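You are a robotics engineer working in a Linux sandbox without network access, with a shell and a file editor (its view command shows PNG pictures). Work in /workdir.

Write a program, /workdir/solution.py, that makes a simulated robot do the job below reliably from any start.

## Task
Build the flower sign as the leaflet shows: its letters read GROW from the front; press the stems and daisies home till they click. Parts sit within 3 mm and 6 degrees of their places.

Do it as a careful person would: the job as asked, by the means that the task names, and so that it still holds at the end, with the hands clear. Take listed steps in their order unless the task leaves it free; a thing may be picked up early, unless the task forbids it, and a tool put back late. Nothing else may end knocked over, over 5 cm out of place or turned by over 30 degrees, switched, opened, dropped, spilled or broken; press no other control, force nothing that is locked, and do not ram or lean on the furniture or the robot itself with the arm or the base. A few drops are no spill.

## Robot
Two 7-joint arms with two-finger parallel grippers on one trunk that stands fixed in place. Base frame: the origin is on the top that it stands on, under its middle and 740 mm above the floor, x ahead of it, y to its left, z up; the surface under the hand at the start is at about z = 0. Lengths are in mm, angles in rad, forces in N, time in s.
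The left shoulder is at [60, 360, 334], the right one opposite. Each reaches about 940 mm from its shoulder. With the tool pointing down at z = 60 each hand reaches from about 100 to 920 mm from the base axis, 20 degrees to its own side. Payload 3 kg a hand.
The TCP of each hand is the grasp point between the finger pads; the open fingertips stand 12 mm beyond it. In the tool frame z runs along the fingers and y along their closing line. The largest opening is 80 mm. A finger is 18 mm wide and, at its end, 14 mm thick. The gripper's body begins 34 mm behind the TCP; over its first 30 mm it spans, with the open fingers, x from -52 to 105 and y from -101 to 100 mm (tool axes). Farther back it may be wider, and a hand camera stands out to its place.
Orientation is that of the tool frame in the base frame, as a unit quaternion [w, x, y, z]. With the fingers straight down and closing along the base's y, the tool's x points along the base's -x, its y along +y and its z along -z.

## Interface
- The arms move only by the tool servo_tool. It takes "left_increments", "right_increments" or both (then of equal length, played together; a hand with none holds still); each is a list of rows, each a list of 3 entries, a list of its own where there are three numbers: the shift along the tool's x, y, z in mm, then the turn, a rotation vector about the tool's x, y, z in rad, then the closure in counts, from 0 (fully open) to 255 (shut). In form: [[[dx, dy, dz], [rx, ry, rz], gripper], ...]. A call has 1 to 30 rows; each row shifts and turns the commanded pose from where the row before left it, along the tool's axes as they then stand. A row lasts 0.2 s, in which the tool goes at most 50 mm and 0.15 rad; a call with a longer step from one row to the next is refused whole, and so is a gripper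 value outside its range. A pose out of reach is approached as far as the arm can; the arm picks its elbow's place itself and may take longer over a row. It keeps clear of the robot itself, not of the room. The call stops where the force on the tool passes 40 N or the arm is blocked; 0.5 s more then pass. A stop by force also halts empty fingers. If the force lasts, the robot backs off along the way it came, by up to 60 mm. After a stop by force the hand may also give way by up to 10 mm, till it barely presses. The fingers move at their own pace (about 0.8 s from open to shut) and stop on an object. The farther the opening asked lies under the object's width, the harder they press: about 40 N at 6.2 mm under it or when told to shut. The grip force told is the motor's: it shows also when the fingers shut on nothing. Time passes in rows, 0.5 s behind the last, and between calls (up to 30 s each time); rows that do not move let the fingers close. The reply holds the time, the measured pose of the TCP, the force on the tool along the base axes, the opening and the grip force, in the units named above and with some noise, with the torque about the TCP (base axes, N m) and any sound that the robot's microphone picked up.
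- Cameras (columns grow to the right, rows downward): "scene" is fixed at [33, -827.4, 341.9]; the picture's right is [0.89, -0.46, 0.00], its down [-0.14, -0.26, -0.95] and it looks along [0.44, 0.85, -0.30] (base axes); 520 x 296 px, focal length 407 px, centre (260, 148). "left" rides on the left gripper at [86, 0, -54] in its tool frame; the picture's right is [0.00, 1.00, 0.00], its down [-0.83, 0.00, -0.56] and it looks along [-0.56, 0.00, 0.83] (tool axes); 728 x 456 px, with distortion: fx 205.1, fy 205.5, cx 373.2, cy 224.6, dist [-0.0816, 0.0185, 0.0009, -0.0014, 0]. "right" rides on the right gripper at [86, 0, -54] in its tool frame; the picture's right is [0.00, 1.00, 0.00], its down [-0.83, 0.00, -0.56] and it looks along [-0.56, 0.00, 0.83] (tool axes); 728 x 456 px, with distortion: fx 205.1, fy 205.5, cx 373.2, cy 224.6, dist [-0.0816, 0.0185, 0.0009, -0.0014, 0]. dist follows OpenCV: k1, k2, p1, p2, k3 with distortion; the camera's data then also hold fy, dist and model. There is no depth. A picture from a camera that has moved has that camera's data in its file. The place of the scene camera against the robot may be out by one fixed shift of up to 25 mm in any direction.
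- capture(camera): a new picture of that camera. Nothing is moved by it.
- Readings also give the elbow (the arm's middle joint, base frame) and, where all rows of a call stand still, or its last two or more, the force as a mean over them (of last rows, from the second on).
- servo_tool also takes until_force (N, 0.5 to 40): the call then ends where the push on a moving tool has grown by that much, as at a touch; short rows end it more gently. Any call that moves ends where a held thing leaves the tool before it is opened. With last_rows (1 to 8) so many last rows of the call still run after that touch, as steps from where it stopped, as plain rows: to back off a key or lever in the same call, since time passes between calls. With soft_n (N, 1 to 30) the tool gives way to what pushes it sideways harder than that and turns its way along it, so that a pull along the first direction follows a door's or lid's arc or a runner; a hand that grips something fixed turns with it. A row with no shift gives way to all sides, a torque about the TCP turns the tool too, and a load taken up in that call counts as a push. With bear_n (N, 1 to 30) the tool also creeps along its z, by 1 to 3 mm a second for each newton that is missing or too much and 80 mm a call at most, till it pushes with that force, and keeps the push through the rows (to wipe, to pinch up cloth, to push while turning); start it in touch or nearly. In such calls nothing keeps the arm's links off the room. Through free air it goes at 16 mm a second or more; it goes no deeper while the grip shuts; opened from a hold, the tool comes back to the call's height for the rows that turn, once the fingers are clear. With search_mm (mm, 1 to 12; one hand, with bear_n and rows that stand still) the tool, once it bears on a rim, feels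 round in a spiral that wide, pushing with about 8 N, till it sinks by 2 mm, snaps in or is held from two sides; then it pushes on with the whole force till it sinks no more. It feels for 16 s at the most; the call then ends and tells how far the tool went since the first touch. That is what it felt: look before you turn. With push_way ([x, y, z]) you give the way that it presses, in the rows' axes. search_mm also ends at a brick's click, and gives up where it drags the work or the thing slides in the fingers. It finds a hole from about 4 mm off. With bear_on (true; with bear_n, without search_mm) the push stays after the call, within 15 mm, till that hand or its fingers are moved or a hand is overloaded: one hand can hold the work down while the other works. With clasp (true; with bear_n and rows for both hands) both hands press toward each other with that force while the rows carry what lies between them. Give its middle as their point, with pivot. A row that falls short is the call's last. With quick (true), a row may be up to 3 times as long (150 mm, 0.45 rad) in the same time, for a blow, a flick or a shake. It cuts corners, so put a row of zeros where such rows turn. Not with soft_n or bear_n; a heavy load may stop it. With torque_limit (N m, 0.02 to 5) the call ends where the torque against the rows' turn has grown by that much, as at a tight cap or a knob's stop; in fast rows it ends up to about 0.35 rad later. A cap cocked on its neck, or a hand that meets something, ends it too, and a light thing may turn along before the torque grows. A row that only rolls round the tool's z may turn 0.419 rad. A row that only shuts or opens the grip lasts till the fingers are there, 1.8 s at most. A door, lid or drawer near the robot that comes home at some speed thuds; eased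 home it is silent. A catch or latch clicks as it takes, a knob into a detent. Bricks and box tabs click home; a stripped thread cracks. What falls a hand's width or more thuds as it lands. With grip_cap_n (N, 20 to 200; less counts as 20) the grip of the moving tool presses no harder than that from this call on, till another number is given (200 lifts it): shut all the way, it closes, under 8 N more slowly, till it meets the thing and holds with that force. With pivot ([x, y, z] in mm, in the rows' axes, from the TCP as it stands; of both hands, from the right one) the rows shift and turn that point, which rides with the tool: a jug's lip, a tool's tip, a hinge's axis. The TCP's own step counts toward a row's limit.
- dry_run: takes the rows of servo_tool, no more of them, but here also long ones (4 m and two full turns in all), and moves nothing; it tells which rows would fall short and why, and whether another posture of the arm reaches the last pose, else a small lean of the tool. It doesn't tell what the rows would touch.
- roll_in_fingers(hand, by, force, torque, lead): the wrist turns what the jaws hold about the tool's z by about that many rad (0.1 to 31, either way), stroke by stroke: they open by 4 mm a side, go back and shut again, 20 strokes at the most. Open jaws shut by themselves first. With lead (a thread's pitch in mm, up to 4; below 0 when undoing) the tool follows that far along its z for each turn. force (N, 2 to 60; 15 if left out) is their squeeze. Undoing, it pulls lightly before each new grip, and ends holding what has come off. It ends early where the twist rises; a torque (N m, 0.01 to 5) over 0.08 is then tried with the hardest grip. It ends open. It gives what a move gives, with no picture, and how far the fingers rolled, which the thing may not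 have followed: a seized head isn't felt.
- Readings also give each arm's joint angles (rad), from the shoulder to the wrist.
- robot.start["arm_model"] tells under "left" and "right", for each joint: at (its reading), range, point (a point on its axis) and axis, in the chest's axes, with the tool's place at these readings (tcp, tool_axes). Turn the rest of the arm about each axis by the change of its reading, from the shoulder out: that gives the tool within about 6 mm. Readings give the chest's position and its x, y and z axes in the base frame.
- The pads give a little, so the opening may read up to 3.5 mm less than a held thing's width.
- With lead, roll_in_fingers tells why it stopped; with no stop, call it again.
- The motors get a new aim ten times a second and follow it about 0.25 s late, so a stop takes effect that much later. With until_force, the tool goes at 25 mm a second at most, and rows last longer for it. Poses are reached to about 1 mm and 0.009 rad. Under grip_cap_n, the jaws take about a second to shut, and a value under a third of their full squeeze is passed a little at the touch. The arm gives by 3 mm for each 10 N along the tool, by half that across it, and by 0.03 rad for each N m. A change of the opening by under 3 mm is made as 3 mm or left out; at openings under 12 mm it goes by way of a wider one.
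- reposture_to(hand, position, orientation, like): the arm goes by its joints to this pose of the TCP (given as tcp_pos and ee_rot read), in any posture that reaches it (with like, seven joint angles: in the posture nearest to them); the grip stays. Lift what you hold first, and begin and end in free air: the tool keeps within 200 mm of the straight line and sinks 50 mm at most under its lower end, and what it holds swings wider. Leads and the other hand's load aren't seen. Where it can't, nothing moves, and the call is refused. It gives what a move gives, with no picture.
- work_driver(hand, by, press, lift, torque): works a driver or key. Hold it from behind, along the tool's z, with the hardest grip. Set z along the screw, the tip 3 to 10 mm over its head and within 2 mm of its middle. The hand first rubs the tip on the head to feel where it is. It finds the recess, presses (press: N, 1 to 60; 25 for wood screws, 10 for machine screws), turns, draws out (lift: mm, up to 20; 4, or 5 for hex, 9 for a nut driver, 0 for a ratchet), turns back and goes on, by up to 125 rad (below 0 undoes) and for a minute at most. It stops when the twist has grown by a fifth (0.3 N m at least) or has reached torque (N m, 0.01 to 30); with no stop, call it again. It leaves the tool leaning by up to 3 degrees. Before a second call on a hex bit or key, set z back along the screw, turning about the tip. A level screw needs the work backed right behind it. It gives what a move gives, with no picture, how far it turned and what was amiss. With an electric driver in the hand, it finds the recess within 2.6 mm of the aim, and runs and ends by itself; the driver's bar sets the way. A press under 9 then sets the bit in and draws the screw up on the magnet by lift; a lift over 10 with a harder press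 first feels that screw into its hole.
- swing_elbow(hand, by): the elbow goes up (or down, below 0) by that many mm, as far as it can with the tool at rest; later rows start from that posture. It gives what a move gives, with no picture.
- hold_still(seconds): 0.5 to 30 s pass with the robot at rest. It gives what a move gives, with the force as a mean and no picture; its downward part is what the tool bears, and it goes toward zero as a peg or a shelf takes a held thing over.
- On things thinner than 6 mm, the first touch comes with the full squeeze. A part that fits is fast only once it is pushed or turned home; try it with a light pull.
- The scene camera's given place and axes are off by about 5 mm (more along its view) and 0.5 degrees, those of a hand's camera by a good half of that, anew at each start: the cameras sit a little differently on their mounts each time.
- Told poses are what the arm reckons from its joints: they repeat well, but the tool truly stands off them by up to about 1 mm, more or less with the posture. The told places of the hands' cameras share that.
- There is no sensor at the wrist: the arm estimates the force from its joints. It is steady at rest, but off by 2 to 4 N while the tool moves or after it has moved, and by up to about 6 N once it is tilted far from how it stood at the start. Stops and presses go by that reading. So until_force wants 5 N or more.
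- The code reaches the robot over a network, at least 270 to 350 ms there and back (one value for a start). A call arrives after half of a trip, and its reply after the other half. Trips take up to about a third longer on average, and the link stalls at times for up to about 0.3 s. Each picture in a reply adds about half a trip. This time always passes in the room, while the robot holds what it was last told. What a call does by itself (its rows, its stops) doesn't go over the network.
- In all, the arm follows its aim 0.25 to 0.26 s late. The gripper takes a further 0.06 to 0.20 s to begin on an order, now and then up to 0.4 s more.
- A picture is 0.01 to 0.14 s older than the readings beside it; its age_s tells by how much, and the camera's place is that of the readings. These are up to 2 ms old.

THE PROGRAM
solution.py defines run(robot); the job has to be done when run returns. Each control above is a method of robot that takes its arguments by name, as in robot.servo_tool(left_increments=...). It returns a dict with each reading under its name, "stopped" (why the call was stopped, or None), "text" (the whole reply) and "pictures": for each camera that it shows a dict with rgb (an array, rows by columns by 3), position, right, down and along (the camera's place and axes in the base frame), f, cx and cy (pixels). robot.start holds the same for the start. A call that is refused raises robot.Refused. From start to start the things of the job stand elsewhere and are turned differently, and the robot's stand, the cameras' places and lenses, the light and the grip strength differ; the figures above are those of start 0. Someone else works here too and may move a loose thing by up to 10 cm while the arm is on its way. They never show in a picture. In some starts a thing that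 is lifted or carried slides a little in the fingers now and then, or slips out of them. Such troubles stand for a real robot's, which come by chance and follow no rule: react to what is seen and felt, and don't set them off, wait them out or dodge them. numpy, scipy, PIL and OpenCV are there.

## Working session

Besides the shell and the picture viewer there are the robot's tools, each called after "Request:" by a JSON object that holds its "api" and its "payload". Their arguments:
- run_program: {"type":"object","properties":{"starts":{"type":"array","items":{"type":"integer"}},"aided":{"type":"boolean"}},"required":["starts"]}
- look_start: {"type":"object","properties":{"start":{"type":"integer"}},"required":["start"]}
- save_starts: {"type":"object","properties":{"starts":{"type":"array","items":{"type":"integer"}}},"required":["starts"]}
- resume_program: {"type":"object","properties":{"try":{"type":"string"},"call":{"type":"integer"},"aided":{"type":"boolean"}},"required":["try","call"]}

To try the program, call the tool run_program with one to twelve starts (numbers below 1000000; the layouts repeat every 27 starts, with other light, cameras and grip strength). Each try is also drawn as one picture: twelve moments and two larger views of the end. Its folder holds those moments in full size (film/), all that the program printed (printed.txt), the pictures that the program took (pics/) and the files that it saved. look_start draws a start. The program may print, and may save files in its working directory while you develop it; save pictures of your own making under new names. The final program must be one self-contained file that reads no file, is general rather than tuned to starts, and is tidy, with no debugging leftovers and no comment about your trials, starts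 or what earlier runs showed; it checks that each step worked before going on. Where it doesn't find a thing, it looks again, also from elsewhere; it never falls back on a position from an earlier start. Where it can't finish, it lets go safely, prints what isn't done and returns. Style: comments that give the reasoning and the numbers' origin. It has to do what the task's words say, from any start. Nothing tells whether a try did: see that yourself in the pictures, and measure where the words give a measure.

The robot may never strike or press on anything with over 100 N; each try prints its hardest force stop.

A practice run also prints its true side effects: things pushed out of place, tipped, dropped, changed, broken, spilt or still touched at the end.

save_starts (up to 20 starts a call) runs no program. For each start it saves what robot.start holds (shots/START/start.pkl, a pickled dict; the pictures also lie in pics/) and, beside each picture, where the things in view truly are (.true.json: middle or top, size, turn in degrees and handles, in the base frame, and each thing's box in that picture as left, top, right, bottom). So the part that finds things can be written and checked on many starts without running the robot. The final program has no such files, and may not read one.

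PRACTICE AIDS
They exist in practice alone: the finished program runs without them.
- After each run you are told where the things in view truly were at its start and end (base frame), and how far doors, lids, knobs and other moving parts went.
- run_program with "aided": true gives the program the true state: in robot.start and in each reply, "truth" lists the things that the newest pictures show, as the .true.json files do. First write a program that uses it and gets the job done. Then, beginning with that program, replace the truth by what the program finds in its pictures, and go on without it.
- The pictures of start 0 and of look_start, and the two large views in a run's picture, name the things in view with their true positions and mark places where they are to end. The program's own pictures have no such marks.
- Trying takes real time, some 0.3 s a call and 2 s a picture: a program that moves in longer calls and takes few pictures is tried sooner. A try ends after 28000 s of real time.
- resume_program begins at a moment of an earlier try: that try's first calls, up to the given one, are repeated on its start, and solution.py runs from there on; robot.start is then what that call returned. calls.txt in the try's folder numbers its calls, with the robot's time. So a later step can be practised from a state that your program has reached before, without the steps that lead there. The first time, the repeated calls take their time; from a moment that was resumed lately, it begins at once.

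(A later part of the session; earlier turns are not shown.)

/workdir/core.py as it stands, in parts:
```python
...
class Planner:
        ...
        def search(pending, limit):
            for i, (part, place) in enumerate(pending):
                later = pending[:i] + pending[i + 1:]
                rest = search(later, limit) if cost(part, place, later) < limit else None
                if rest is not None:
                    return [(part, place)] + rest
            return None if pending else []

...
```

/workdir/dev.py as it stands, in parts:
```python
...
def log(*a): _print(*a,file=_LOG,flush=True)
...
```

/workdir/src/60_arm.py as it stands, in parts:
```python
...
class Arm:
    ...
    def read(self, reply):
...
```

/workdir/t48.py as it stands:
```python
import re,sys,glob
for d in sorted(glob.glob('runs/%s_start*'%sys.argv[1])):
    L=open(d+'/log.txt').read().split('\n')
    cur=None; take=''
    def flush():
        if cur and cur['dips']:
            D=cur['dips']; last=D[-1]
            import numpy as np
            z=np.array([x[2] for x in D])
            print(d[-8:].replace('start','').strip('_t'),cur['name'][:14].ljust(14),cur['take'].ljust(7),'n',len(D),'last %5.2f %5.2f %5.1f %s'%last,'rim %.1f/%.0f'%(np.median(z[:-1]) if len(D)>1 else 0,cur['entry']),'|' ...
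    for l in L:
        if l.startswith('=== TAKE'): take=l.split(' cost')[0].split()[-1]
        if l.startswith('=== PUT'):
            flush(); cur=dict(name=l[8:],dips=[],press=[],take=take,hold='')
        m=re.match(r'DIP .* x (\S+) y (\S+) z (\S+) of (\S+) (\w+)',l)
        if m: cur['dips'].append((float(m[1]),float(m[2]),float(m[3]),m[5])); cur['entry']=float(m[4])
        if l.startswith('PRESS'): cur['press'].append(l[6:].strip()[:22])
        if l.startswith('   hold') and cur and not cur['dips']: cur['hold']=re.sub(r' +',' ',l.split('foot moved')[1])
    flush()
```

```bash
cd /workdir; cat src/75_sight.py; cat src/70_fit.py
```

```text
# --------------------------------------------------------------------------------------------
# Knowing where the things are.
# --------------------------------------------------------------------------------------------

# A true pose has a match of 0.3 to 0.7, as not every edge has contrast; a wrong one under 0.2.
FOUND, CLEARLY_FOUND = 0.23, 0.38
FLAT, FREE = np.array([1.0, 1, 0, 0, 0, 1]), np.ones(6)
RESTING = np.array([8, 8, 0.3, 0.015, 0.015, 0.2])  # a part leans a little in its holder
STANDING = np.array([25, 25, 0.01, 1e-4, 1e-4, 0.5])
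ANYHOW = np.array([8, 8, 8, 0.3, 0.3, 0.3])
# Between flat pads a part can only slide along them and pitch about the closing line (tool axes).
HELD = np.array([0.8, 0.15, 0.3, 0.005, 0.012, 0.005])
SLID = np.array([5, 0.3, 5, 0.02, 0.3, 0.02])
# How a thing that stands still may seem to have moved, from the errors of the told tool pose.
SEEMING = np.array([1.5, 1.5, 0.5, 0.002, 0.002, 0.005])
NEAR_REACHES = (14, 7, 4, 2)
NOTHING = Fit(None, 0.0, 0, None)


def best_of(fits):
    return max(fits, key=lambda found: found.match, default=NOTHING)


class Sight:
    def __init__(self, kit, arms):
        self.kit, self.arms = kit, arms

    def solids(self, *but):
        for arm in self.arms:
            if arm.part is not None:
                arm.part.pose = arm.pose @ arm.hold
        for part in self.kit.parts:
            if part.fitted and self.kit.plinth.pose is not None:
                part.pose = self.kit.plinth.pose @ part.seat
        return self.kit.solids(but=but)

    def looks(self, thing):
        """A thing's shape and what may hide it. The plinth is seen as one with its letters and stems."""
        if thing is not self.kit.plinth:
            return thing.shape, self.solids(thing)
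        borne = tuple(part for part in self.kit.letters + self.kit.stems if part.fitted)
        return self.kit.sign_with(borne), self.solids(thing, *borne)

    def fit(self, thing, pose, views, spreads, reaches=None):
        """A fit whose match is marked down where few lines back it, or where it is free to tilt."""
        reaches = reaches or ((8, 4, 2) if isinstance(thing, Part) else (20, 12, 7, 4, 2))
        shape, solids = self.looks(thing)
        found = fit(shape, pose, views, solids, spreads, reaches)
        return found._replace(match=found.match * min(1, found.length / 60) * (0.88 if spreads is ANYHOW else 1))

    def find(self, thing, views, near=None, radius=np.inf):
        """The best fit that the pictures offer for the thing. Its own pose is not used."""
        # A stem would readily fit the edges of the other one, so that is given a wide berth.
        others = [part.pose @ column(20, part.length) for part in self.kit.stems if thing in self.kit.stems
                  and part is not thing and part.pose is not None]
        hiding = self.looks(thing)[1]
        solids = np.concatenate([FEET, FIXED, *hiding, *others])

        def is_possible(poses):
            middles = poses[:, :3] @ [*thing.shape.middle, 1]
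            free = ball_gaps(np.pad(middles, ((0, 0), (0, 1))), solids).min(axis=0) > 2
            within = (middles[:, 0] > -130) & (middles[:, 0] < 720) & (np.abs(middles[:, 1]) < 1000)
            return free & within & (near is None or norm((middles - near)[:, :2]) < radius)

        def best_from(poses, spreads):
            fits = [self.fit(thing, pose @ twin, views, spreads) for pose in poses for twin in thing.twins]
            return best_of(found for found in fits if is_possible(found.pose[None])[0])

        search = ColourSearch(thing.shape, views, hiding, is_possible)
        stages = [(thing.rests, FLAT, STANDING)]
        if isinstance(thing, Part):
            # It stands as it should, has fallen onto the table, or lies on or against something.
            on_top = [shift(z=up) @ rest for rest in thing.rests for up in (0, (HOLDER_TOP + PLINTH_TOP) / 2)]
            stages = [(thing.rests[:1], FLAT, RESTING), (thing.rests[1:], FLAT, RESTING), (on_top, FREE, ANYHOW)]
        results = []
        for rests, freedom, spreads in stages:
            best = best_from(search.climb(search.seeds(np.array(rests), 900), freedom, 5), spreads)
            # Colour places a thing only roughly, and the fit may then have caught the wrong edges.
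            for step in (0.2, 0.15, 0.1):
                if 0.5 * FOUND < best.match < 1.15 * CLEARLY_FOUND:
                    best = best_of([best, best_from(search.jostled([best.pose] * (6 // len(thing.twins)), freedom, step), spreads)])
            results.append(best)
            if best.match > CLEARLY_FOUND:
                break
        return best_of(results)

    def calibrate(self, views):
        """Finds the plinth, and from it and the pads where the cameras sit. Returns whether it did."""
        plinth = self.kit.plinth
        plinth.pose = self.find(plinth, views).pose
        if plinth.pose is not None:
            calibrate(self.arms, views, self.kit, [plinth], (16, 10, 6, 3, 2, 2))
            found = best_of(self.fit(plinth, plinth.pose @ twin, views, STANDING, (3, 2)) for twin in plinth.twins)
            plinth.pose = found.pose if found.match > CLEARLY_FOUND else None
        return plinth.pose is not None

    def find_lost(self, views):
        """Looks for all that has no pose, the plainest things first."""
        kit = self.kit
        # The holders look alike, and the W is nearly as blue as the table: they need a hint.
        hints = {kit.letter_holder: (kit.letters, 75), kit.flower_holder: (kit.stems, 75), kit.letters[3]: (kit.letters, 150)}
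        for thing in [kit.leaflet, kit.plinth, *kit.letters[:3], *kit.stems, *hints, *kit.pots, *kit.daisies]:
            near, radius = None, np.inf
            if thing in hints:
                loose = [part.middle() for part in hints[thing][0] if part.pose is not None and not part.fitted]
                if thing.last_pose is not None:
                    near, radius = thing.middle(), 250
                elif loose:
                    near, radius = np.mean(loose, axis=0), hints[thing][1]
            if thing.pose is None and (near is not None or thing not in hints):
                found = self.find(thing, views, near, radius)
                if isinstance(thing, Part) and thing.last_pose is not None and kit.plinth.pose is not None:
                    found = best_of([found, self.fit_at_seat(thing, views)])  # it may have slipped into its place
                if found.match > FOUND:
                    thing.pose, thing.inspected = found.pose, False

    def refit(self, thing, views):
        """The fit from where the thing is thought to be."""
        spreads = RESTING if isinstance(thing, Part) else STANDING * [0.15, 0.15, 1, 1, 1, 0.05]
        twins = thing.twins if thing in self.kit.daisies else [np.eye(4)]
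        return best_of(self.fit(thing, thing.pose @ twin, views, spreads, NEAR_REACHES) for twin in twins)

    def confirm(self, thing, view):
        """Measures anew where a thing is. If it has moved, so may others: it is then given as lost."""
        found = self.refit(thing, [view])
        if found.match < FOUND or norm(apply(found.pose, thing.shape.middle) - thing.middle()) > 8:
            thing.lose()
            raise Trouble(f"the {thing.name} does not show at its place")
        thing.pose = found.pose

    def lose_moved(self, views):
        """Has those things lost that should show in the pictures, and don't do so at their place."""
        held = [arm.part for arm in self.arms]
        for thing in self.kit.things:
            if thing.pose is not None and thing not in held and not getattr(thing, "fitted", False):
                found = self.refit(thing, views)
                moved_by = norm(apply(found.pose, thing.shape.middle) - thing.middle())
                if found.length > 60 and (found.match < 0.8 * FOUND or moved_by > 4 + 0.06 * thing.shape.radius):
                    thing.lose()

    def from_here(self, thing, pose, view):
        """A thing's pose as one picture has it, taking on the error of the told tool pose there."""
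        shape, solids = self.looks(thing)
        found = fit(shape, pose, [view], solids, SEEMING, (7, 4, 2), held=True)
        return found.pose if found.match > FOUND and found.length > 25 else pose

    def measure_hold(self, arm, view):
        """Measures how the part sits in the fingers. Returns whether it showed there at all.

        One picture tells the distance poorly, so the hold is taken to be as it was gripped, with
        small amends, unless it has plainly slid.
        """
        part = arm.part
        frame = view.tool @ turn(np.arctan2(arm.hold[0, 2], arm.hold[2, 2]) * Y)  # z along the part
        twins, spin = (part.twins, [0, 0, 0, 0, 0, 0.1]) if part.kind == "daisy" else (spins(1), 0)

        def fit_from(spreads, slide=0.0, pitch=0.0):
            starts = view.tool @ shift(z=slide) @ turn(pitch * Y) @ arm.gripped @ twins
            return best_of(fit(part.shape, start, [view], self.solids(part), spreads + spin, NEAR_REACHES, frame, held=True)
                           for start in starts)

        kept, slid = fit_from(HELD), fit_from(SLID)
        if max(kept.match, slid.match) < CLEARLY_FOUND:
            slid = best_of([slid] + [fit_from(SLID, slide, pitch) for slide in (0, 8) for pitch in np.linspace(-1, 1, 10)])
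        found = slid if slid.match > 1.1 * kept.match + 0.02 else kept
        if found.match > FOUND:
            arm.hold = inv(view.tool) @ found.pose
            arm.gripped = arm.hold if found is slid else arm.gripped
        return found.match > FOUND

    def fit_at_seat(self, part, views):
        """The fit at a part's seat. A letter is taken to face the wrong way only if that fits clearly better."""
        spreads = [1.5, 1.5, 1.5, 0.03, 0.03, 0.03 if part.kind == "letter" else 0.15]
        right, *turned = (self.fit(part, self.kit.plinth.pose @ part.seat @ twin, views, spreads, (6, 3, 2)) for twin in part.twins)
        return best_of([right] + [found for found in turned if part.kind != "letter" or found.match > 1.15 * right.match])

    def is_seated(self, part, pose, within=3.0):
        """By the task's measure: within 3 mm and 6 degrees of its place."""
        seat = self.kit.plinth.pose @ part.seat
        distance, angle = apart(nearest(seat @ part.spins, pose), pose)
        tilt = np.arccos(min(1, pose[2, 2]))
        return distance < within and (angle if part.kind == "letter" else tilt) < np.radians(6)

    def shows_seated(self, part, views):
        found = self.fit_at_seat(part, views)
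        return found.match > FOUND and self.is_seated(part, found.pose)

    def bare_table(self, views):
        """Points of the table top round which the pictures show nothing else for a hand's width."""
        points = np.array([(x, y, 0.0) for x in range(0, 700, 40) for y in range(-880, 900, 40)])
        patch = np.concatenate([spins(16) @ [radius, 0, 0, 0] for radius in (0, 15, 30, 45, 60)])[:, :3]
        bare = np.zeros(len(points), bool)
        for view in views:
            pixels = view.pixels(points[:, None] + patch)
            bare |= np.all(view.frames(pixels) & (sample(view.colour_maps[COLOUR_NUMBER["table"]], pixels) > 40), axis=1)
        return points[bare]


# --------------------------------------------------------------------------------------------
# Fitting shapes to pictures. A twist is a small shift and turn (six numbers) in some frame.
# --------------------------------------------------------------------------------------------

STEP = 0.5  # px between samples across a line
# How far a told tool pose is off from one posture to the next: "up to about 1 mm".
POSTURE_ERROR = np.array([0.6, 0.6, 0.6, 0.0015, 0.0015, 0.0015])
# How far a camera is off its mount: "a good half" of 5 mm and 0.5 degrees, and more along its view.
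MOUNT_ERROR = np.array([3.0, 3.0, 5.0, 0.008, 0.008, 0.008])


def twisted(twist):
    return shift(*twist[:3]) @ turn(twist[3:])


def twist_of(pose):
    return np.append(pose[:3, 3], turn_vector(pose))


def find_edges(lines, pose, reach):
    """For each point of the lines: how many px across it the picture shows its edge, and how plainly.

    An edge is a steep change that has the right colours on its two sides.
    """
    view, across = lines.view, lines.across[:, None]
    offsets = np.arange(-reach - 4, reach + 4.01, STEP)
    track = view.pixels(apply(pose, lines.points))[:, None] + offsets[:, None] * across
    along = across @ [[0, 1], [-1, 0]]
    rgb = sum(sample(view.rgb, track + aside * along) for aside in (-1, 0, 1)) / 3
    light = rgb @ np.full(3, 1 / 3, np.float32)
    slope = norm(np.roll(rgb, -1, axis=1) - np.roll(rgb, 1, axis=1)) / (light.mean(axis=1, keepdims=True) + 20)
    chances = view.chances(rgb, shade=0.5)
    behind, ahead = (chances[np.arange(len(rgb)), :, colour] for colour in (lines.behind, lines.ahead))
    behind, ahead = (np.where(colour[:, None] < 0, 1 - 0.7 * other, own)
                     for colour, own, other in ((lines.behind, behind, ahead), (lines.ahead, ahead, behind)))
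    behind, ahead = ((np.roll(chance, 3 * way, axis=1) + np.roll(chance, 6 * way, axis=1)) / 2
                     for chance, way in ((behind, 1), (ahead, -1)))
    # A hole is told by being darker than what is round it.
    darkening = np.clip(8 * np.log((np.roll(light, 2, axis=1) + 8) / (np.roll(light, -2, axis=1) + 8)), -1, 1)
    behind = np.where(lines.behind[:, None] == COLOUR_NUMBER["dark"], np.maximum(-darkening, 0), behind)
    ahead = np.where(lines.ahead[:, None] == COLOUR_NUMBER["dark"], np.maximum(darkening, 0), ahead)
    peaks = (slope >= np.roll(slope, 1, axis=1)) & (slope >= np.roll(slope, -1, axis=1)) & (np.abs(offsets) <= reach)
    plain = peaks * slope / (slope + 0.1) * (0.1 + 0.9 * behind) * (0.1 + 0.9 * ahead)
    best = np.argmax(plain / (1 + (offsets / reach) ** 2), axis=1)
    near = np.clip(best[:, None] + np.arange(-2, 3), 0, len(offsets) - 1)
    weights = np.take_along_axis(slope, near, axis=1) ** 2 + 1e-9
    weights -= 0.9 * weights.min(axis=1, keepdims=True)
    return dot(weights, offsets[near]) / weights.sum(axis=1), plain[np.arange(len(rgb)), best]


def edge_rates(lines, pose, frame):
    """By how many px each point moves across its line for a twist of the shape in that frame."""
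    points = apply(pose, lines.points)
    pixels = lines.view.pixels(points + 0.1 * np.vstack([np.zeros(3), frame[:3, :3].T])[:, None])
    pull = dot(pixels[1:] - pixels[0], lines.across).T / 0.1
    return np.hstack([pull, np.cross(apply(inv(frame), points), pull)])


def solve_twists(equations, spreads, offsets, scale):
    """The twists that best meet the edges, are small against their spreads and undo the offsets.

    Each equation stands for one picture: rates for the twists, rates for the error of the arm's
    posture (None if that doesn't enter), the edges' offsets and their weights. Edges that
    disagree by much more than the scale lose their say. Returns the twists and their spreads.
    """
    count = len(spreads)
    spreads = np.concatenate([spreads] + [POSTURE_ERROR] * len(equations))
    rates = []
    for i, (shared, own, _, _) in enumerate(equations):
        rates.append(np.pad(shared, ((0, 0), (0, len(spreads) - count))))
        if own is not None:
            rates[-1][:, count + 6 * i:count + 6 * i + 6] = own
    rates = np.concatenate(rates) * spreads
    misses, weights = (np.concatenate([equation[k] for equation in equations]) for k in (2, 3))
    prior = -np.pad(offsets, (0, len(spreads) - count)) / spreads
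    twists = np.zeros(len(spreads))
    for width in (3 * scale, 1.5 * scale, scale, scale):
        # Neighbouring points err alike, so each counts as if it were good to about 1 px only.
        weighted = rates.T * weights / (1 + ((misses - rates @ twists) / width) ** 2) ** 2 / max(1, scale ** 2)
        spread = np.linalg.inv(weighted @ rates + np.eye(len(spreads)))
        twists = spread @ (weighted @ misses + prior)
    return (twists * spreads)[:count], (np.sqrt(np.diag(spread)) * spreads)[:count]


# A fit: the pose, the share of the lines that the pictures confirm, how many px of line that is
# out of, and how uncertain the pose is.
Fit = namedtuple("Fit", "pose match length spread")


def fit(shape, pose, views, solids, spreads, reaches=(6, 3, 2), frame=None, held=False):
    """Moves a shape till its lines lie on the pictures' edges; spreads say how far it may go.

    The spreads count in the frame, which is level at the shape's origin if none is given.
    """
    frame = on_table(*pose[:2, 3], 0, pose[2, 3]) if frame is None else frame
    start, spread, match, length = pose, np.array(spreads, float), 0.0, 0.0
    for reach in reaches:
        seen = [lines for lines in (lines_of(shape, pose, view, solids) for view in views) if len(lines.points) > 3]
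        views = [lines.view for lines in seen]
        if not seen:
            return Fit(pose, 0.0, 0.0, spread)
        edges = [find_edges(lines, pose, reach) for lines in seen]
        rates = [edge_rates(lines, pose, frame) for lines in seen]
        twist, spread = solve_twists([(rate, None if held else edge_rates(lines, pose, lines.view.tool), *edge)
                                      for lines, rate, edge in zip(seen, rates, edges)],
                                     spreads, twist_of(inv(frame) @ pose @ inv(start) @ frame), 0.3 + reach / 6)
        pose = frame @ twisted(twist) @ inv(frame) @ pose
        agreement = np.concatenate([plain / (1 + ((miss - rate @ twist) / 1.2) ** 4) for rate, (miss, plain) in zip(rates, edges)])
        match, length = agreement.mean(), len(agreement)
    return Fit(pose, match, length, spread)


def pad_lines(view):
    """The borders of the dark finger pads that the camera sees, in the tool frame."""
    x, y, back, tip = 9.4, view.opening / 2 + 9.3, -5.7, 8.6  # measured on calibrated pictures
    corners = np.array([(x, y - 7, tip), (x, y, tip), (x, y, back), (-x, y, back), (-x, y - 7, back)])
    points = np.linspace(corners[:-1], corners[1:], 12)[2:-2].reshape(-1, 3)
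    steps = np.tile(unit(np.diff(corners, axis=0)), (8, 1))
    points, steps = np.vstack([points, points * [1, -1, 1]]), np.vstack([steps, steps * [-1, 1, -1]])
    along = unit(view.pixels(apply(view.tool, points + steps)) - view.pixels(apply(view.tool, points)))
    return Lines(view, points, along @ [[0, -1], [1, 0]], np.full(len(points), COLOUR_NUMBER["dark"]), np.full(len(points), -1))


def calibrate(arms, views, kit, things, reaches):
    """Finds where the cameras truly sit, and with that anew where the things stand on the table.

    The pads are near and tell mostly a camera's shift; the things are far and tell its turn.
    """
    spreads = np.concatenate([MOUNT_ERROR] * len(arms) + [[20, 20, 1e-3, 1e-6, 1e-6, 0.2]] * len(things))
    for reach in reaches:
        equations = []
        frames = [shift(*thing.pose[:3, 3]) for thing in things]
        for view in views:
            targets = [(lines_of(thing.shape, thing.pose, view, kit.solids(but=[thing])), thing.pose) for thing in things]
            parts = []
            for k, (lines, pose) in enumerate(targets + [(pad_lines(view), view.tool)] * (view.opening > 70)):
                if len(lines.points) > 3:
                    rates = np.zeros((len(lines.points), len(arms) + len(things), 6))
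                    rates[:, arms.index(view.arm)] = -edge_rates(lines, pose, view.pose)
                    if k < len(things):
                        rates[:, len(arms) + k] = edge_rates(lines, pose, frames[k])
                    parts.append((rates.reshape(len(rates), -1), edge_rates(lines, pose, view.tool) * (k < len(things)),
                                  *find_edges(lines, pose, reach)))
            if parts:
                equations.append([np.concatenate(column) for column in zip(*parts)])
        offsets = np.concatenate([twist_of(arm.camera_error) for arm in arms] + [np.zeros(6 * len(things))])
        twists, spread = (values.reshape(-1, 6) for values in solve_twists(equations, spreads, offsets, 0.3 + reach / 6))
        for arm, twist in zip(arms, twists):
            arm.camera_error = arm.camera_error @ twisted(twist)
        for thing, frame, twist in zip(things, frames, twists[len(arms):]):
            thing.pose = frame @ twisted(twist) @ inv(frame) @ thing.pose
    return spread[:len(arms)]
```

```bash
cd /workdir; python3 t48.py 028 | grep -vE ' (G|R|O|W) ' | sed 's/ seat//; s/  */ /g' | cut -c1-170; grep -l "search_mm\|soft_n\|bear_n" *.py src*/*.py
```

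```text
100 long stem r-15 n 1 last 0.16 -0.62 8.3 free rim 0.0/15 | 22 z 0.3 snap | [ 0.5 -0.3 -0.3] pitch 0.2 err [0. 0. 0.7] tilt 0.1/0
100 short stem sea l0 n 40 last -1.15 0.65 13.8 stop rim 14.2/15 | | [ 0.2 -0.1 -0.1] pitch 0.3 err [ 0.3 -1. 0.5] tilt 0.1/1
100 short stem sea l0 n 40 last 1.98 -0.09 14.6 stop rim 14.6/15 | | [ 0.3 -0.1 -0.1] pitch 0.2 err [ 0.1 -0.8 0.5] tilt 0.3/1
100 short stem ('s l0 n 40 last -1.74 1.43 17.9 stop rim 18.0/15 | | [ 0.1 -0. -0.4] pitch 0.5 err [-0.8 -2.7 0.6] tilt 0.1/1
100 short stem ('s l0 n 40 last -1.79 0.97 18.6 stop rim 18.6/15 | | [ 0.1 -0.1 -0.6] pitch 0.6 err [ 2.3 -2.8 -0.3] tilt 0.5/2
100 short stem ('s l0 n 18 last -1.34 0.27 13.6 free rim 18.7/15 | 10 z 1.9 | [ 0.1 0. -0.5] pitch 0.4 err [ 4.7 -1.5 -0.7] tilt 0.1/4
100 short stem sea l0 n 40 last 1.24 -0.94 13.9 stop rim 14.0/15 | | [-0. -0. -0.1] pitch 0.2 err [ 0.8 -0.4 -0.4] tilt 0.3/1
100 short stem sea l0 n 40 last 1.68 0.17 14.3 stop rim 14.4/15 | | [0.1 0. 0. ] pitch 0.1 err [-0.2 -1. 0.2] tilt 0.2/1
100 short stem ('s l0 n 40 last -1.11 -1.92 19.1 stop rim 19.3/15 | | [ 0.2 -0. -0.5] pitch 0.5 err [ 2.7 -1.8 0.3] tilt 0.2/1
100 short stem ('s l0 n 40 last -0.92 1.81 18.8 stop rim 18.9/15 | | [ 0.4 -0. -0.5] pitch 0.4 err [3.9 0.5 0.6] tilt 0.1/3
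100 short stem ('s l0 n 9 last -1.73 -0.66 13.4 free rim 19.0/15 | 10 z 1.9 | [ 0.3 -0. -0.4] pitch 0.3 err [ 4.2 -0.5 0.2] tilt 0.4/3
100 short stem sea l0 n 40 last -3.01 -0.18 14.6 stop rim 15.1/15 | | [-0.2 -0.1 -0.1] pitch 0.1 err [ 0.6 -1.1 0.5] tilt 0.4/0
100 short stem sea l0 n 18 last -1.37 0.50 8.9 free rim 14.9/15 | 22 z -0.7 snap | [ 0.3 -0.1 -0.3] pitch 0.6 err [-0.8 2.5 0.9] tilt 0.3/3
100 pot for the lo l45 n 1 last -0.41 -0.06 105.0 free rim 0.0/118 | 10 z 0.0 | [-0.4 -0. -0.3] pitch -0.0 err [1.2 0.7 0.6] tilt 0.1/0
100 pot for the sh r45 n 1 last -0.29 -0.00 70.3 free rim 0.0/83 | 10 z 0.5 | [-0.1 -0. -0.1] pitch -0.0 err [-0.2 -0.5 0.2] tilt 0.1/0
100 white daisy se r0 n 20 last 0.86 0.60 5.7 free rim 6.5/8 | 22 z -1.7 snap | [-0.1 -0.1 -0.1] pitch -0.1 err [-0.3 -1. 1.2] tilt 0.2/0
100 purple daisy s r0 n 9 last 0.21 1.74 5.8 free rim 6.5/8 | 22 z -4.0 snap | [ 0.2 -0.1 0. ] pitch 0.2 err [-0.2 -0.6 0.8] tilt 0.2/0
103 long stem r-30 n 40 last -1.24 0.27 15.1 stop rim 15.0/15 | | [-0.2 -0.3 0.1] pitch -0.1 err [-4.2 1.2 -0.5] tilt 0.3/0
103 long stem r-30 n 40 last 2.11 -0.74 14.8 stop rim 14.8/15 | | [-0.1 -0.5 0.1] pitch -0.1 err [-3.7 2.3 0.4] tilt 0.4/1
103 long stem ('sp r-30 n 3 last -0.89 -0.32 14.5 free rim 17.4/15 | 10 z 0.0 | [ 0.3 -0.4 -0.1] pitch 0.1 err [-0.1 4.2 -0.7] tilt 0.2/1
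103 long stem r-30 n 40 last -1.65 1.00 15.2 stop rim 15.2/15 | | [ 0.7 -0.3 -0.9] pitch 0.2 err [-3.9 0.3 0.1] tilt 0.3/1
103 long stem r-30 n 4 last -1.11 0.27 9.7 free rim 16.3/15 | 22 z 1.4 snap | [-0.3 0.1 0.2] pitch -0.1 err [-2.2 2.2 1.8] tilt 0.2/3
103 short stem sea r0 n 40 last 0.41 0.62 13.9 stop rim 14.0/15 | | [ 0.1 -0.2 0.1] pitch -0.0 err [-0.7 2. -0.7] tilt 0.4/0
103 short stem ('s r0 n 40 last -2.34 1.28 17.6 stop rim 17.6/15 | | [-0.2 -0.4 -0.2] pitch 0.2 err [ 0.5 4.1 -0.8] tilt 0.2/2
103 short stem ('s r0 n 40 last 1.55 1.75 17.1 stop rim 17.0/15 | | [-0. -0.3 -0.2] pitch 0.3 err [-3.1 2.7 -0.6] tilt 0.3/2
103 short stem ('s r0 n 34 last -1.94 -0.54 13.2 free rim 17.6/15 | 10 z -0.3 | [-0.2 -0.3 -0.2] pitch 0.2 err [ 1.3 2.4 -0.7] tilt 0.2/1
103 short stem sea r0 n 40 last -2.07 -1.31 14.5 stop rim 14.6/15 | | [-0.1 -0.2 0.2] pitch -0.2 err [-0.7 1.9 0.4] tilt 1.0/1
103 short stem ('s r0 n 1 last 0.42 -0.21 14.0 free rim 0.0/15 | 10 z -1.0 | [-0.2 -0. -0. ] pitch -0.1 err [-1.2 -3.3 -0.9] tilt 0.1/1
103 short stem sea r0 n 40 last -1.85 -1.33 13.9 stop rim 14.4/15 | | [ 0.6 -0.2 0.1] pitch 0.2 err [ 1.3 -2.2 -0.1] tilt 0.2/0
103 short stem ('s r0 n 40 last 1.49 1.36 17.2 stop rim 17.4/15 | | [-0.1 -0.3 -0.1] pitch 0.2 err [-2.6 -0.7 -1.1] tilt 0.4/0
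104 long stem r30 n 1 last 0.12 0.09 9.2 free rim 0.0/15 | 22 z -0.2 snap | [ 0.7 -0.2 0.5] pitch 0.3 err [-0.1 -0.6 0.1] tilt 0.4/0
104 short stem sea l0 n 36 last -2.98 -0.32 8.3 free rim 14.6/15 | 22 z -0.5 snap | [-0.4 -0.1 -0.1] pitch 0.1 err [ 0.1 -2.6 -0.2] tilt 0.3/1
104 pot for the lo r45 n 1 last -0.29 0.80 105.0 free rim 0.0/118 | 10 z 0.6 | [-0.3 -0. -0.3] pitch -0.1 err [ 0.7 0.3 -0.1] tilt 0.3/1
104 pot for the sh l45 n 1 last -0.24 -0.09 70.2 free rim 0.0/83 | 10 z 0.1 | [-0.3 -0. -0.2] pitch -0.1 err [ 0.7 -0.2 0.1] tilt 0.2/1
104 white daisy se r0 n 40 last -2.44 -1.86 7.8 stop rim 7.4/8 | | [-0.1 -0.1 -0. ] pitch 0.1 err [ 1.2 -0. 0.5] tilt 0.2/0
104 white daisy se r0 n 40 last 2.18 0.84 6.6 stop rim 7.5/8 | | [ 0.1 -0.1 -0. ] pitch 0.1 err [0.7 0.4 0.8] tilt 0.3/1
104 white daisy se r0 n 40 last -1.87 2.00 8.0 stop rim 7.4/8 | | [-0.1 -0.1 -0. ] pitch 0.0 err [-0.4 -0.3 0.5] tilt 0.1/0
104 white daisy se r0 n 40 last 2.97 -1.07 8.1 stop rim 7.5/8 | | [-0.2 -0.1 -0. ] pitch 0.1 err [-0.3 -1. 0.5] tilt 0.0/0
106 long stem r30 n 1 last 0.06 -0.52 9.2 free rim 0.0/15 | 22 z 1.1 34 z -8.2 snap | [ 0.1 -0.3 0.1] pitch 0.0 err [-0.1 -0.1 0.5] tilt 0.2/0
106 short stem sea r0 n 2 last -0.19 -0.19 8.8 free rim 14.1/15 | 22 z -0.2 snap | [-0.1 -0.1 -0.1] pitch 0.2 err [ 0.4 -0.2 -0.6] tilt 0.2/1
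106 pot for the lo l45 n 1 last -0.13 -0.12 105.6 free rim 0.0/118 | 10 z 0.1 | [-0.2 -0. -0.2] pitch -0.1 err [0.7 0.2 0.4] tilt 0.1/0
106 pot for the sh l45 n 1 last 0.50 0.06 70.0 free rim 0.0/83 | 10 z 0.2 | [-0.3 -0. -0.2] pitch -0.1 err [ 0.6 -0.1 0.4] tilt 0.3/0
106 white daisy se r-15 n 1 last 0.58 -0.12 5.7 free rim 0.0/8 | 22 z -1.7 snap | [ 0.3 -0. 0. ] pitch -0.1 err [ 1.4 -1.1 0.2] tilt 0.2/0
106 purple daisy s r0 n 11 last 1.94 0.50 5.7 free rim 6.3/8 | 22 z -2.4 snap | [ 0.1 -0. 0. ] pitch -0.1 err [-0.6 -0.9 0.6] tilt 0.1/1
82 short stem sea r0 n 1 last -0.64 -0.24 8.3 free rim 0.0/15 | 22 z 0.1 34 z -4.6 snap | [0.2 0. 0. ] pitch 0.1 err [ 0.6 0.7 -0.2] tilt 0.4/0
82 long stem l0 n 1 last -0.84 -0.27 9.1 free rim 0.0/15 | 22 z -0.2 snap | [ 0.3 -0.3 -0.2] pitch 0.3 err [ 1.2 -1.5 -0.5] tilt 0.3/1
82 pot for the sh l45 n 1 last -0.44 -0.04 70.4 free rim 0.0/83 | 10 z 0.1 | [-0.2 -0. -0.1] pitch 0.1 err [ 1. 0.1 -0. ] tilt 0.1/0
82 pot for the lo l45 n 1 last -0.02 -0.51 105.0 free rim 0.0/118 | 10 z 0.2 | [-0.4 0. -0.3] pitch -0.0 err [ 1.1 -1.1 0.3] tilt 0.1/1
82 purple daisy s l-24 n 1 last 0.56 0.27 5.2 stop rim 0.0/8 | 22 z -2.6 snap | [-0.1 -0. -0. ] pitch -0.0 err [1.2 0.2 0.1] tilt 0.2/1
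82 white daisy se r0 n 4 last -0.19 -0.85 5.4 free rim 6.1/8 | 22 z -2.3 snap | [-0.7 -0. -0.2] pitch 0.0 err [ 0.6 -0.3 0.5] tilt 0.2/0
86 short stem sea l0 n 1 last -0.22 -0.62 8.8 free rim 0.0/15 | 22 z -0.7 snap | [-0.5 -0.1 -0.2] pitch 0.2 err [ 0.4 -0.7 0.2] tilt 0.2/0
86 long stem r15 n 1 last -0.30 -0.32 8.0 free rim 0.0/15 | 22 z -0.4 snap | [ 0.4 -0.2 0.1] pitch 0.3 err [-0.2 0.3 -0.2] tilt 0.2/0
86 pot for the sh r45 n 1 last 0.22 0.19 70.6 free rim 0.0/83 | 10 z 0.5 | [-0.2 -0. -0.1] pitch -0.0 err [ 0. -0.3 0.6] tilt 0.3/1
86 pot for the lo r45 n 1 last -0.41 0.36 106.3 free rim 0.0/118 | 10 z -0.1 | [-0. 0. 0.] pitch -0.0 err [-0.4 1.3 -0.7] tilt 0.2/5
86 purple daisy s l0 n 1 last -0.47 1.24 5.6 free rim 0.0/8 | 22 z -1.5 snap | [-0.1 -0. -0.1] pitch 0.0 err [0.7 0.5 0.9] tilt 0.0/0
86 white daisy se l0 n 40 last 2.01 -2.93 7.6 stop rim 7.1/8 | | [-0.4 -0. -0.1] pitch 0.2 err [0.3 0. 0.3] tilt 0.2/0
86 white daisy se l0 n 1 last 0.86 -0.01 5.3 stop rim 0.0/8 | 22 z -1.5 snap | [-0.3 -0. -0.1] pitch -0.0 err [0.9 1.3 0. ] tilt 0.2/2
88 short stem sea l-15 n 16 last -0.76 -0.78 8.3 free rim 15.0/15 | 22 z -0.3 snap | [ 0.2 -0.2 -0.4] pitch 0.3 err [-1.4 -0. 0. ] tilt 0.3/0
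88 long stem l0 n 2 last -0.68 0.06 8.9 free rim 14.9/15 | 22 z -0.4 snap | [ 1.4 -0.1 -0. ] pitch 0.6 err [-0.7 0.3 0.4] tilt 0.3/1
88 pot for the sh l45 n 1 last -0.19 -0.26 70.0 free rim 0.0/83 | 10 z -0.0 | [-0.2 -0. -0.1] pitch -0.0 err [0.4 1.3 0.3] tilt 0.2/1
88 pot for the lo r45 n 1 last -0.16 -0.06 105.6 free rim 0.0/118 | 10 z -0.0 | [ 0.1 -0. 0.1] pitch -0.1 err [ 0.7 -1. -0.6] tilt 0.0/1
88 purple daisy s r0 n 1 last -0.35 0.64 5.8 free rim 0.0/8 | 22 z -1.4 snap | [ 0.2 -0. 0. ] pitch 0.1 err [-1.2 -0.8 0.6] tilt 0.3/0
89 long stem r30 n 1 last 0.11 -0.98 9.5 free rim 0.0/15 | 22 z -0.3 snap | [ 0.1 -0.4 0.1] pitch 0.1 err [-0.3 0.8 -0.1] tilt 0.4/0
89 short stem sea r-30 n 8 last 0.85 -0.27 14.9 stop rim 14.9/15 | | [ 0.7 -0.2 -0.7] pitch 0.4 err [-1.3 -0.8 -0. ] tilt 0.2/0
89 short stem ('s r-30 n 11 last 0.12 1.13 13.5 free rim 18.6/15 | 10 z 0.5 | [-0.5 0. 0.3] pitch -0.1 err [-0.1 1.1 0.8] tilt 0.2/1
89 short stem sea r-15 n 36 last -2.72 -0.12 8.0 free rim 14.8/15 | 22 z -0.4 snap | [-0. -0.2 -0.3] pitch 0.1 err [-2.7 -2.6 0. ] tilt 0.4/1
89 pot for the lo r45 n 1 last -0.13 -0.39 104.7 free rim 0.0/118 | 10 z -0.2 | [-0.3 -0. -0.1] pitch -0.0 err [-0.9 -0.6 0.2] tilt 0.3/0
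89 pot for the sh r45 n 1 last -0.10 -0.13 69.6 free rim 0.0/83 | 10 z 0.2 | [-0.3 -0. -0.1] pitch -0.0 err [0.4 0.3 0.7] tilt 0.1/1
89 white daisy se r30 n 40 last 0.54 -3.54 8.0 stop rim 7.4/8 | | [ 0. -0.1 -0.1] pitch -0.0 err [-0.2 -0.1 1. ] tilt 0.4/1
89 white daisy se r30 n 40 last -1.14 -3.21 8.0 stop rim 7.5/8 | | [ 0.1 -0. -0. ] pitch -0.0 err [ 0.4 -0.5 1.1] tilt 0.1/0
89 white daisy se r-24 n 8 last -1.61 0.52 5.6 stop rim 6.7/8 | 22 z -2.5 snap | [-0.1 -0. 0.1] pitch -0.0 err [ 2.9 -2.4 -0.5] tilt 0.2/2
89 purple daisy s r15 n 4 last -0.02 0.70 5.2 free rim 6.0/8 | 22 z -1.4 snap | [-0.2 -0. -0.1] pitch 0.0 err [-0.9 -0.1 0.9] tilt 0.2/0
90 long stem r15 n 1 last 0.30 -0.75 8.4 free rim 0.0/15 | 22 z -0.0 snap | [-0.4 -0. -0.2] pitch 0.1 err [0.2 0.4 0. ] tilt 0.3/0
90 short stem sea r0 n 1 last -0.83 0.06 8.7 free rim 0.0/15 | 22 z -0.3 snap | [ 0.3 0. -0.1] pitch 0.4 err [ 1.2 0.2 -0.8] tilt 0.4/0
90 pot for the lo l60 n 1 last -1.14 0.32 105.7 free rim 0.0/118 | 10 z -0.3 | [-0.1 -0. -0. ] pitch -0.0 err [-0.4 -0. 0.4] tilt 0.1/0
90 pot for the sh l52 n 1 last -0.16 -0.62 71.2 free rim 0.0/83 | 10 z -0.3 | [-0.2 0. -0.2] pitch -0.1 err [1.3 1. 0.2] tilt 0.3/1
90 white daisy se r0 n 30 last 2.03 -0.14 5.8 free rim 8.2/8 | 22 z -2.7 snap | [ 0.1 -0. 0. ] pitch 0.0 err [ 1. -1.4 2.6] tilt 0.2/0
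90 purple daisy s r0 n 1 last 0.02 -0.08 5.6 free rim 0.0/8 | 22 z -1.6 snap | [-0.1 -0. -0. ] pitch -0.1 err [-0.5 -1.1 0.4] tilt 0.3/1
93 long stem r15 n 3 last 0.49 0.75 8.7 free rim 14.3/15 | 22 z 0.8 34 z -0.3 snap | [ 0.9 -0.2 0.2] pitch 0.6 err [-0. -1. 0.2] tilt 0.2/0
93 short stem sea r0 n 2 last -0.46 0.08 8.9 free rim 15.0/15 | 22 z 0.3 snap | [ 0. -0.1 -0. ] pitch 0.1 err [ 0.6 -0.6 0. ] tilt 0.4/0
93 pot for the lo l45 n 1 last 0.05 -0.48 105.0 free rim 0.0/118 | 10 z 0.1 | [0.2 0. 0.4] pitch -0.0 err [ 0.8 0.5 -0.2] tilt 0.2/1
93 pot for the sh r45 n 1 last -0.04 -0.09 69.7 free rim 0.0/83 | 10 z 0.4 | [-0.2 -0. -0. ] pitch -0.0 err [ 0.8 -0.7 0.1] tilt 0.2/1
93 white daisy se l15 n 40 last 3.24 -1.43 8.4 stop rim 7.2/8 | | [-0.3 -0. -0.1] pitch 0.1 err [-0. 0.2 0.9] tilt 0.3/0
93 white daisy se l15 n 40 last -0.75 0.07 7.5 stop rim 7.1/8 | | [-0. -0.1 0. ] pitch 0.1 err [-0.5 -0.3 0.8] tilt 0.4/1
93 white daisy se r-15 n 3 last -0.22 -0.43 5.7 free rim 5.9/8 | 22 z -1.4 snap | [0.1 0. 0. ] pitch -0.0 err [ 0.6 -1.5 0.4] tilt 0.1/1
93 purple daisy s r0 n 3 last 0.01 0.58 5.7 stop rim 6.7/8 | 22 z -1.0 snap | [-0. 0. 0.] pitch 0.2 err [0.5 0.8 0.5] tilt 0.2/1
94 long stem l0 n 1 last -0.35 -0.01 8.0 free rim 0.0/15 | 22 z 0.2 snap | [ 0.6 -0.1 0.1] pitch 0.3 err [-0.4 -0.2 -0.1] tilt 0.4/0
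94 short stem sea l0 n 16 last -0.81 -1.09 8.9 free rim 14.5/15 | 22 z -0.4 snap | [-0.2 -0. 0. ] pitch -0.0 err [-0.6 -1.4 -0.2] tilt 0.2/0
94 pot for the lo l60 n 1 last 0.34 -0.32 106.6 free rim 0.0/118 | 10 z -0.2 | [0.8 0. 2. ] pitch -0.4 err [ 0.1 -0.3 0.1] tilt 0.3/4
94 pot for the sh r45 n 1 last 0.14 0.42 70.2 free rim 0.0/83 | 10 z -0.0 | [-0.1 0. -0.1] pitch -0.0 err [-0.7 -0.7 0.2] tilt 0.0/1
94 white daisy se l0 n 40 last 3.28 0.88 7.7 stop rim 7.3/8 | | [ 0.1 -0. 0. ] pitch 0.1 err [-0.2 0.7 1.4] tilt 0.2/0
94 white daisy se l0 n 1 last 0.56 0.00 5.8 stop rim 0.0/8 | 22 z -0.5 snap | [ 0. 0.1 -0. ] pitch -0.0 err [-0.9 0.1 0.7] tilt 0.1/1
94 purple daisy s r0 n 40 last 2.23 0.75 6.8 stop rim 6.3/8 | | [-0.1 0. -0.1] pitch 0.0 err [-0.4 -0.6 0.9] tilt 0.4/1
94 purple daisy s r0 n 40 last 0.56 3.15 7.9 stop rim 6.4/8 | | [-0.3 0. -0.2] pitch -0.3 err [-0.1 -0.7 0.8] tilt 0.1/1
94 purple daisy s r0 n 40 last -0.45 -3.03 7.8 stop rim 6.6/8 | | [ 0.1 -0. -0. ] pitch -0.2 err [0.3 0.1 0.6] tilt 0.3/0
94 purple daisy s r0 n 1 last 0.65 0.28 5.4 free rim 0.0/8 | 22 z -1.7 snap | [ 0.2 -0. 0. ] pitch 0.3 err [-0.2 1.1 0.8] tilt 0.3/1
95 short stem sea r0 n 3 last -1.02 0.28 8.9 free rim 14.4/15 | 22 z 0.0 snap | [-0.1 -0.1 -0.1] pitch 0.2 err [-0.9 0.3 0.3] tilt 0.2/0
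95 long stem r0 n 3 last 0.30 -0.43 8.7 free rim 14.3/15 | 22 z -0.1 snap | [ 0.4 -0.2 -0.1] pitch 0.3 err [-1.4 1.1 -0.6] tilt 0.1/1
95 pot for the sh r38 n 1 last -0.24 -0.02 71.6 free rim 0.0/83 | 10 z 0.4 | [ 0.4 -0. 0.4] pitch -0.1 err [-0.6 -0.3 -0.2] tilt 0.2/1
95 pot for the lo r45 n 1 last -0.07 -0.16 104.9 free rim 0.0/118 | 10 z 0.5 | [ 0.5 -0. 0.6] pitch -0.1 err [ 0.2 -0.7 0.4] tilt 0.4/1
95 purple daisy s r0 n 1 last 0.28 -1.20 5.7 free rim 0.0/8 | 22 z -1.9 snap | [ 0.1 0. -0. ] pitch -0.1 err [0.8 1. 0.5] tilt 0.1/0
95 white daisy se r0 n 16 last -0.19 0.27 5.8 free rim 6.8/8 | 22 z -1.6 snap | [-0.3 0.1 -0. ] pitch 0.1 err [ 0.7 -0.8 1.1] tilt 0.1/1
src_bak1/80_job.py
src_bak2/85_build.py
```

```bash
cd /workdir; cat > t49.py <<'E'
import re,sys,glob,numpy as np,cv2
# maps of the dips: one panel per insertion with many dips
pan=[]
for d in sorted(glob.glob('runs/%s_start*'%sys.argv[1])):
    L=open(d+'/log.txt').read().split('\n'); cur=None; out=[]
    for l in L:
        if l.startswith('=== TAKE'): take=l.split(' cost')[0].split()[-1]
        if l.startswith('=== PUT'): cur=dict(name=l[8:],dips=[],take=take); out.append(cur)
        m=re.match(r'DIP .* x (\S+) y (\S+) z (\S+) of (\S+) (\w+)',l)
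        if m: cur['dips'].append((float(m[1]),float(m[2]),float(m[3])-float(m[4]),m[5]=='free'))
    for c in out:
        if len(c['dips'])>=int(sys.argv[3]) and re.search(sys.argv[2],c['name']):
            im=np.full((330,330,3),255,np.uint8); S=42
            for k in range(-3,4):
                cv2.line(im,(165+S*k,20),(165+S*k,330),(230,230,230) if k else (150,150,150)); cv2.line(im,(0,175+S*k),(330,175+S*k),(230,230,230) if k else (150,150,150))
            for x,y,z,f in c['dips']:
                t=np.clip((z+2.5)/4,0,1); col=(int(255*(1-t)),0,int(255*t))
                if f: col=(0,160,0)
                cv2.putText(im,'%.1f'%z,(int(165+S*x-12),int(175-S*y+4)),0,0.38,col,1,cv2.LINE_AA)
            cv2.putText(im,d.split('start')[1]+' '+c['name'][:18]+' '+c['take'],(3,13),0,0.45,(0,0,0),1,cv2.LINE_AA); cv2.rectangle(im,(0,0),(329,329),(0,0,0))
            pan.append(im)
pan=pan[int(sys.argv[4]) if len(sys.argv)>4 else 0:][:15]
while len(pan)%5: pan.append(np.full((330,330,3),255,np.uint8))
cv2.imwrite('v/dips.png',np.vstack([np.hstack(pan[i:i+5]) for i in range(0,len(pan),5)]))
E
python3 t49.py 028 daisy 16
```

```text
(no output)
```

View /workdir/v/dips.png

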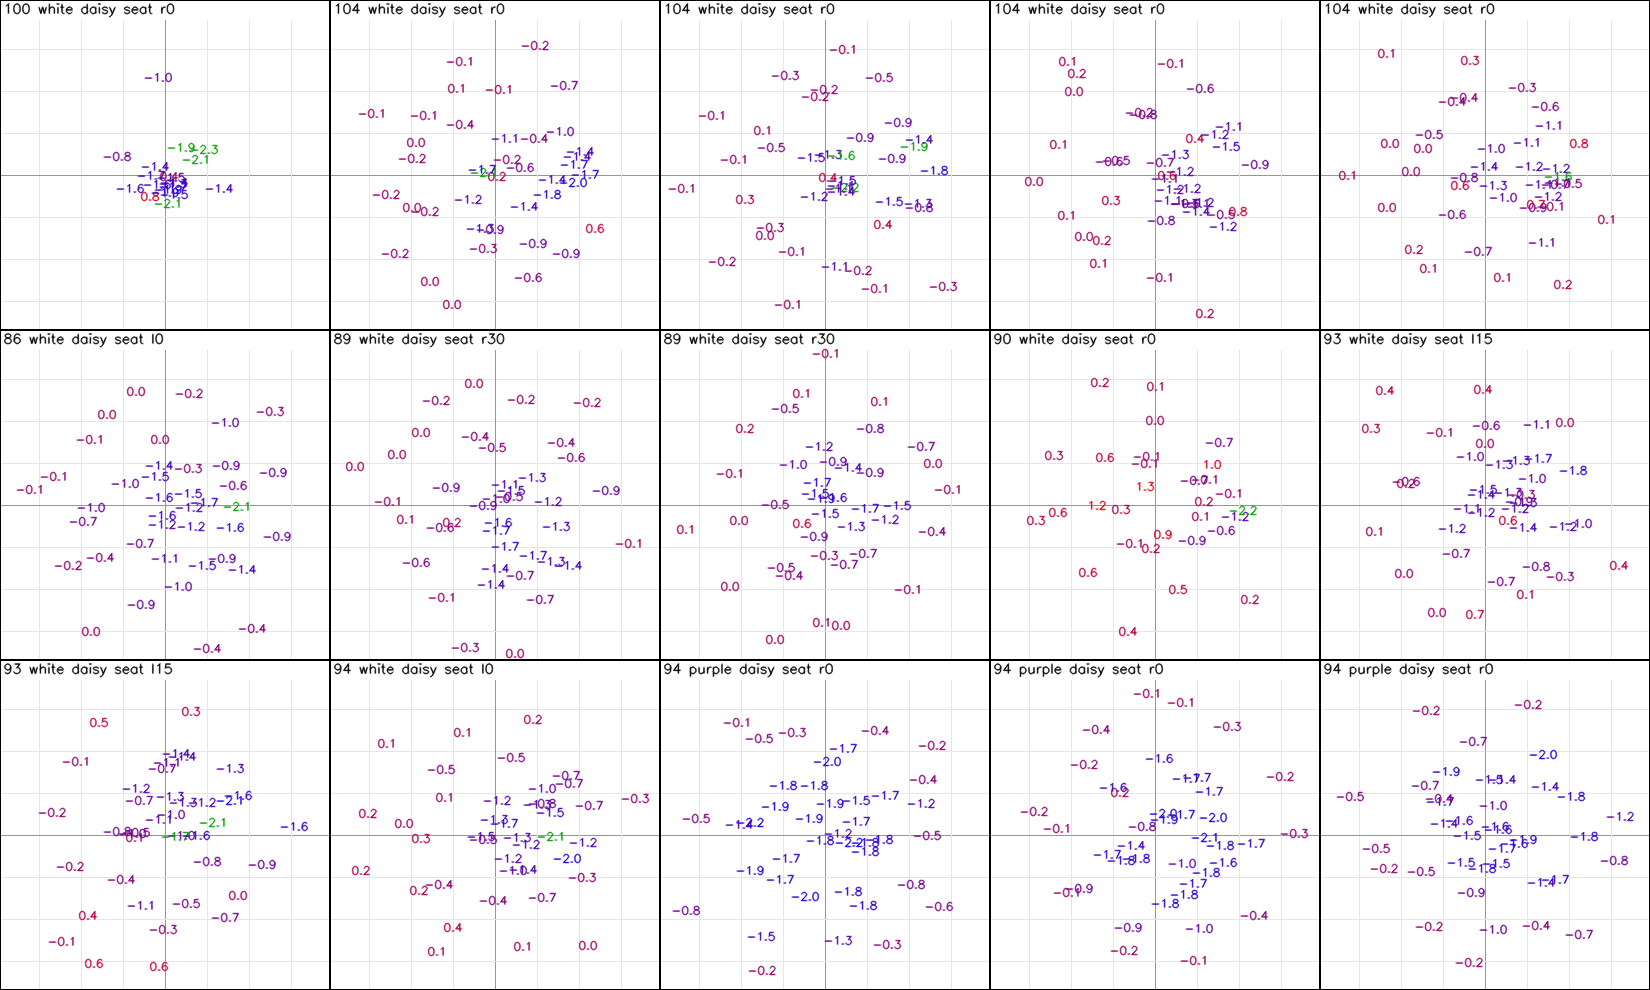

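```bash
cd /workdir; python3 t49.py 028 'stem seat' 16; cp v/dips.png v/dips1.png; python3 t49.py 028 '^[GROW] ' 11
```

```text
(no output)
```

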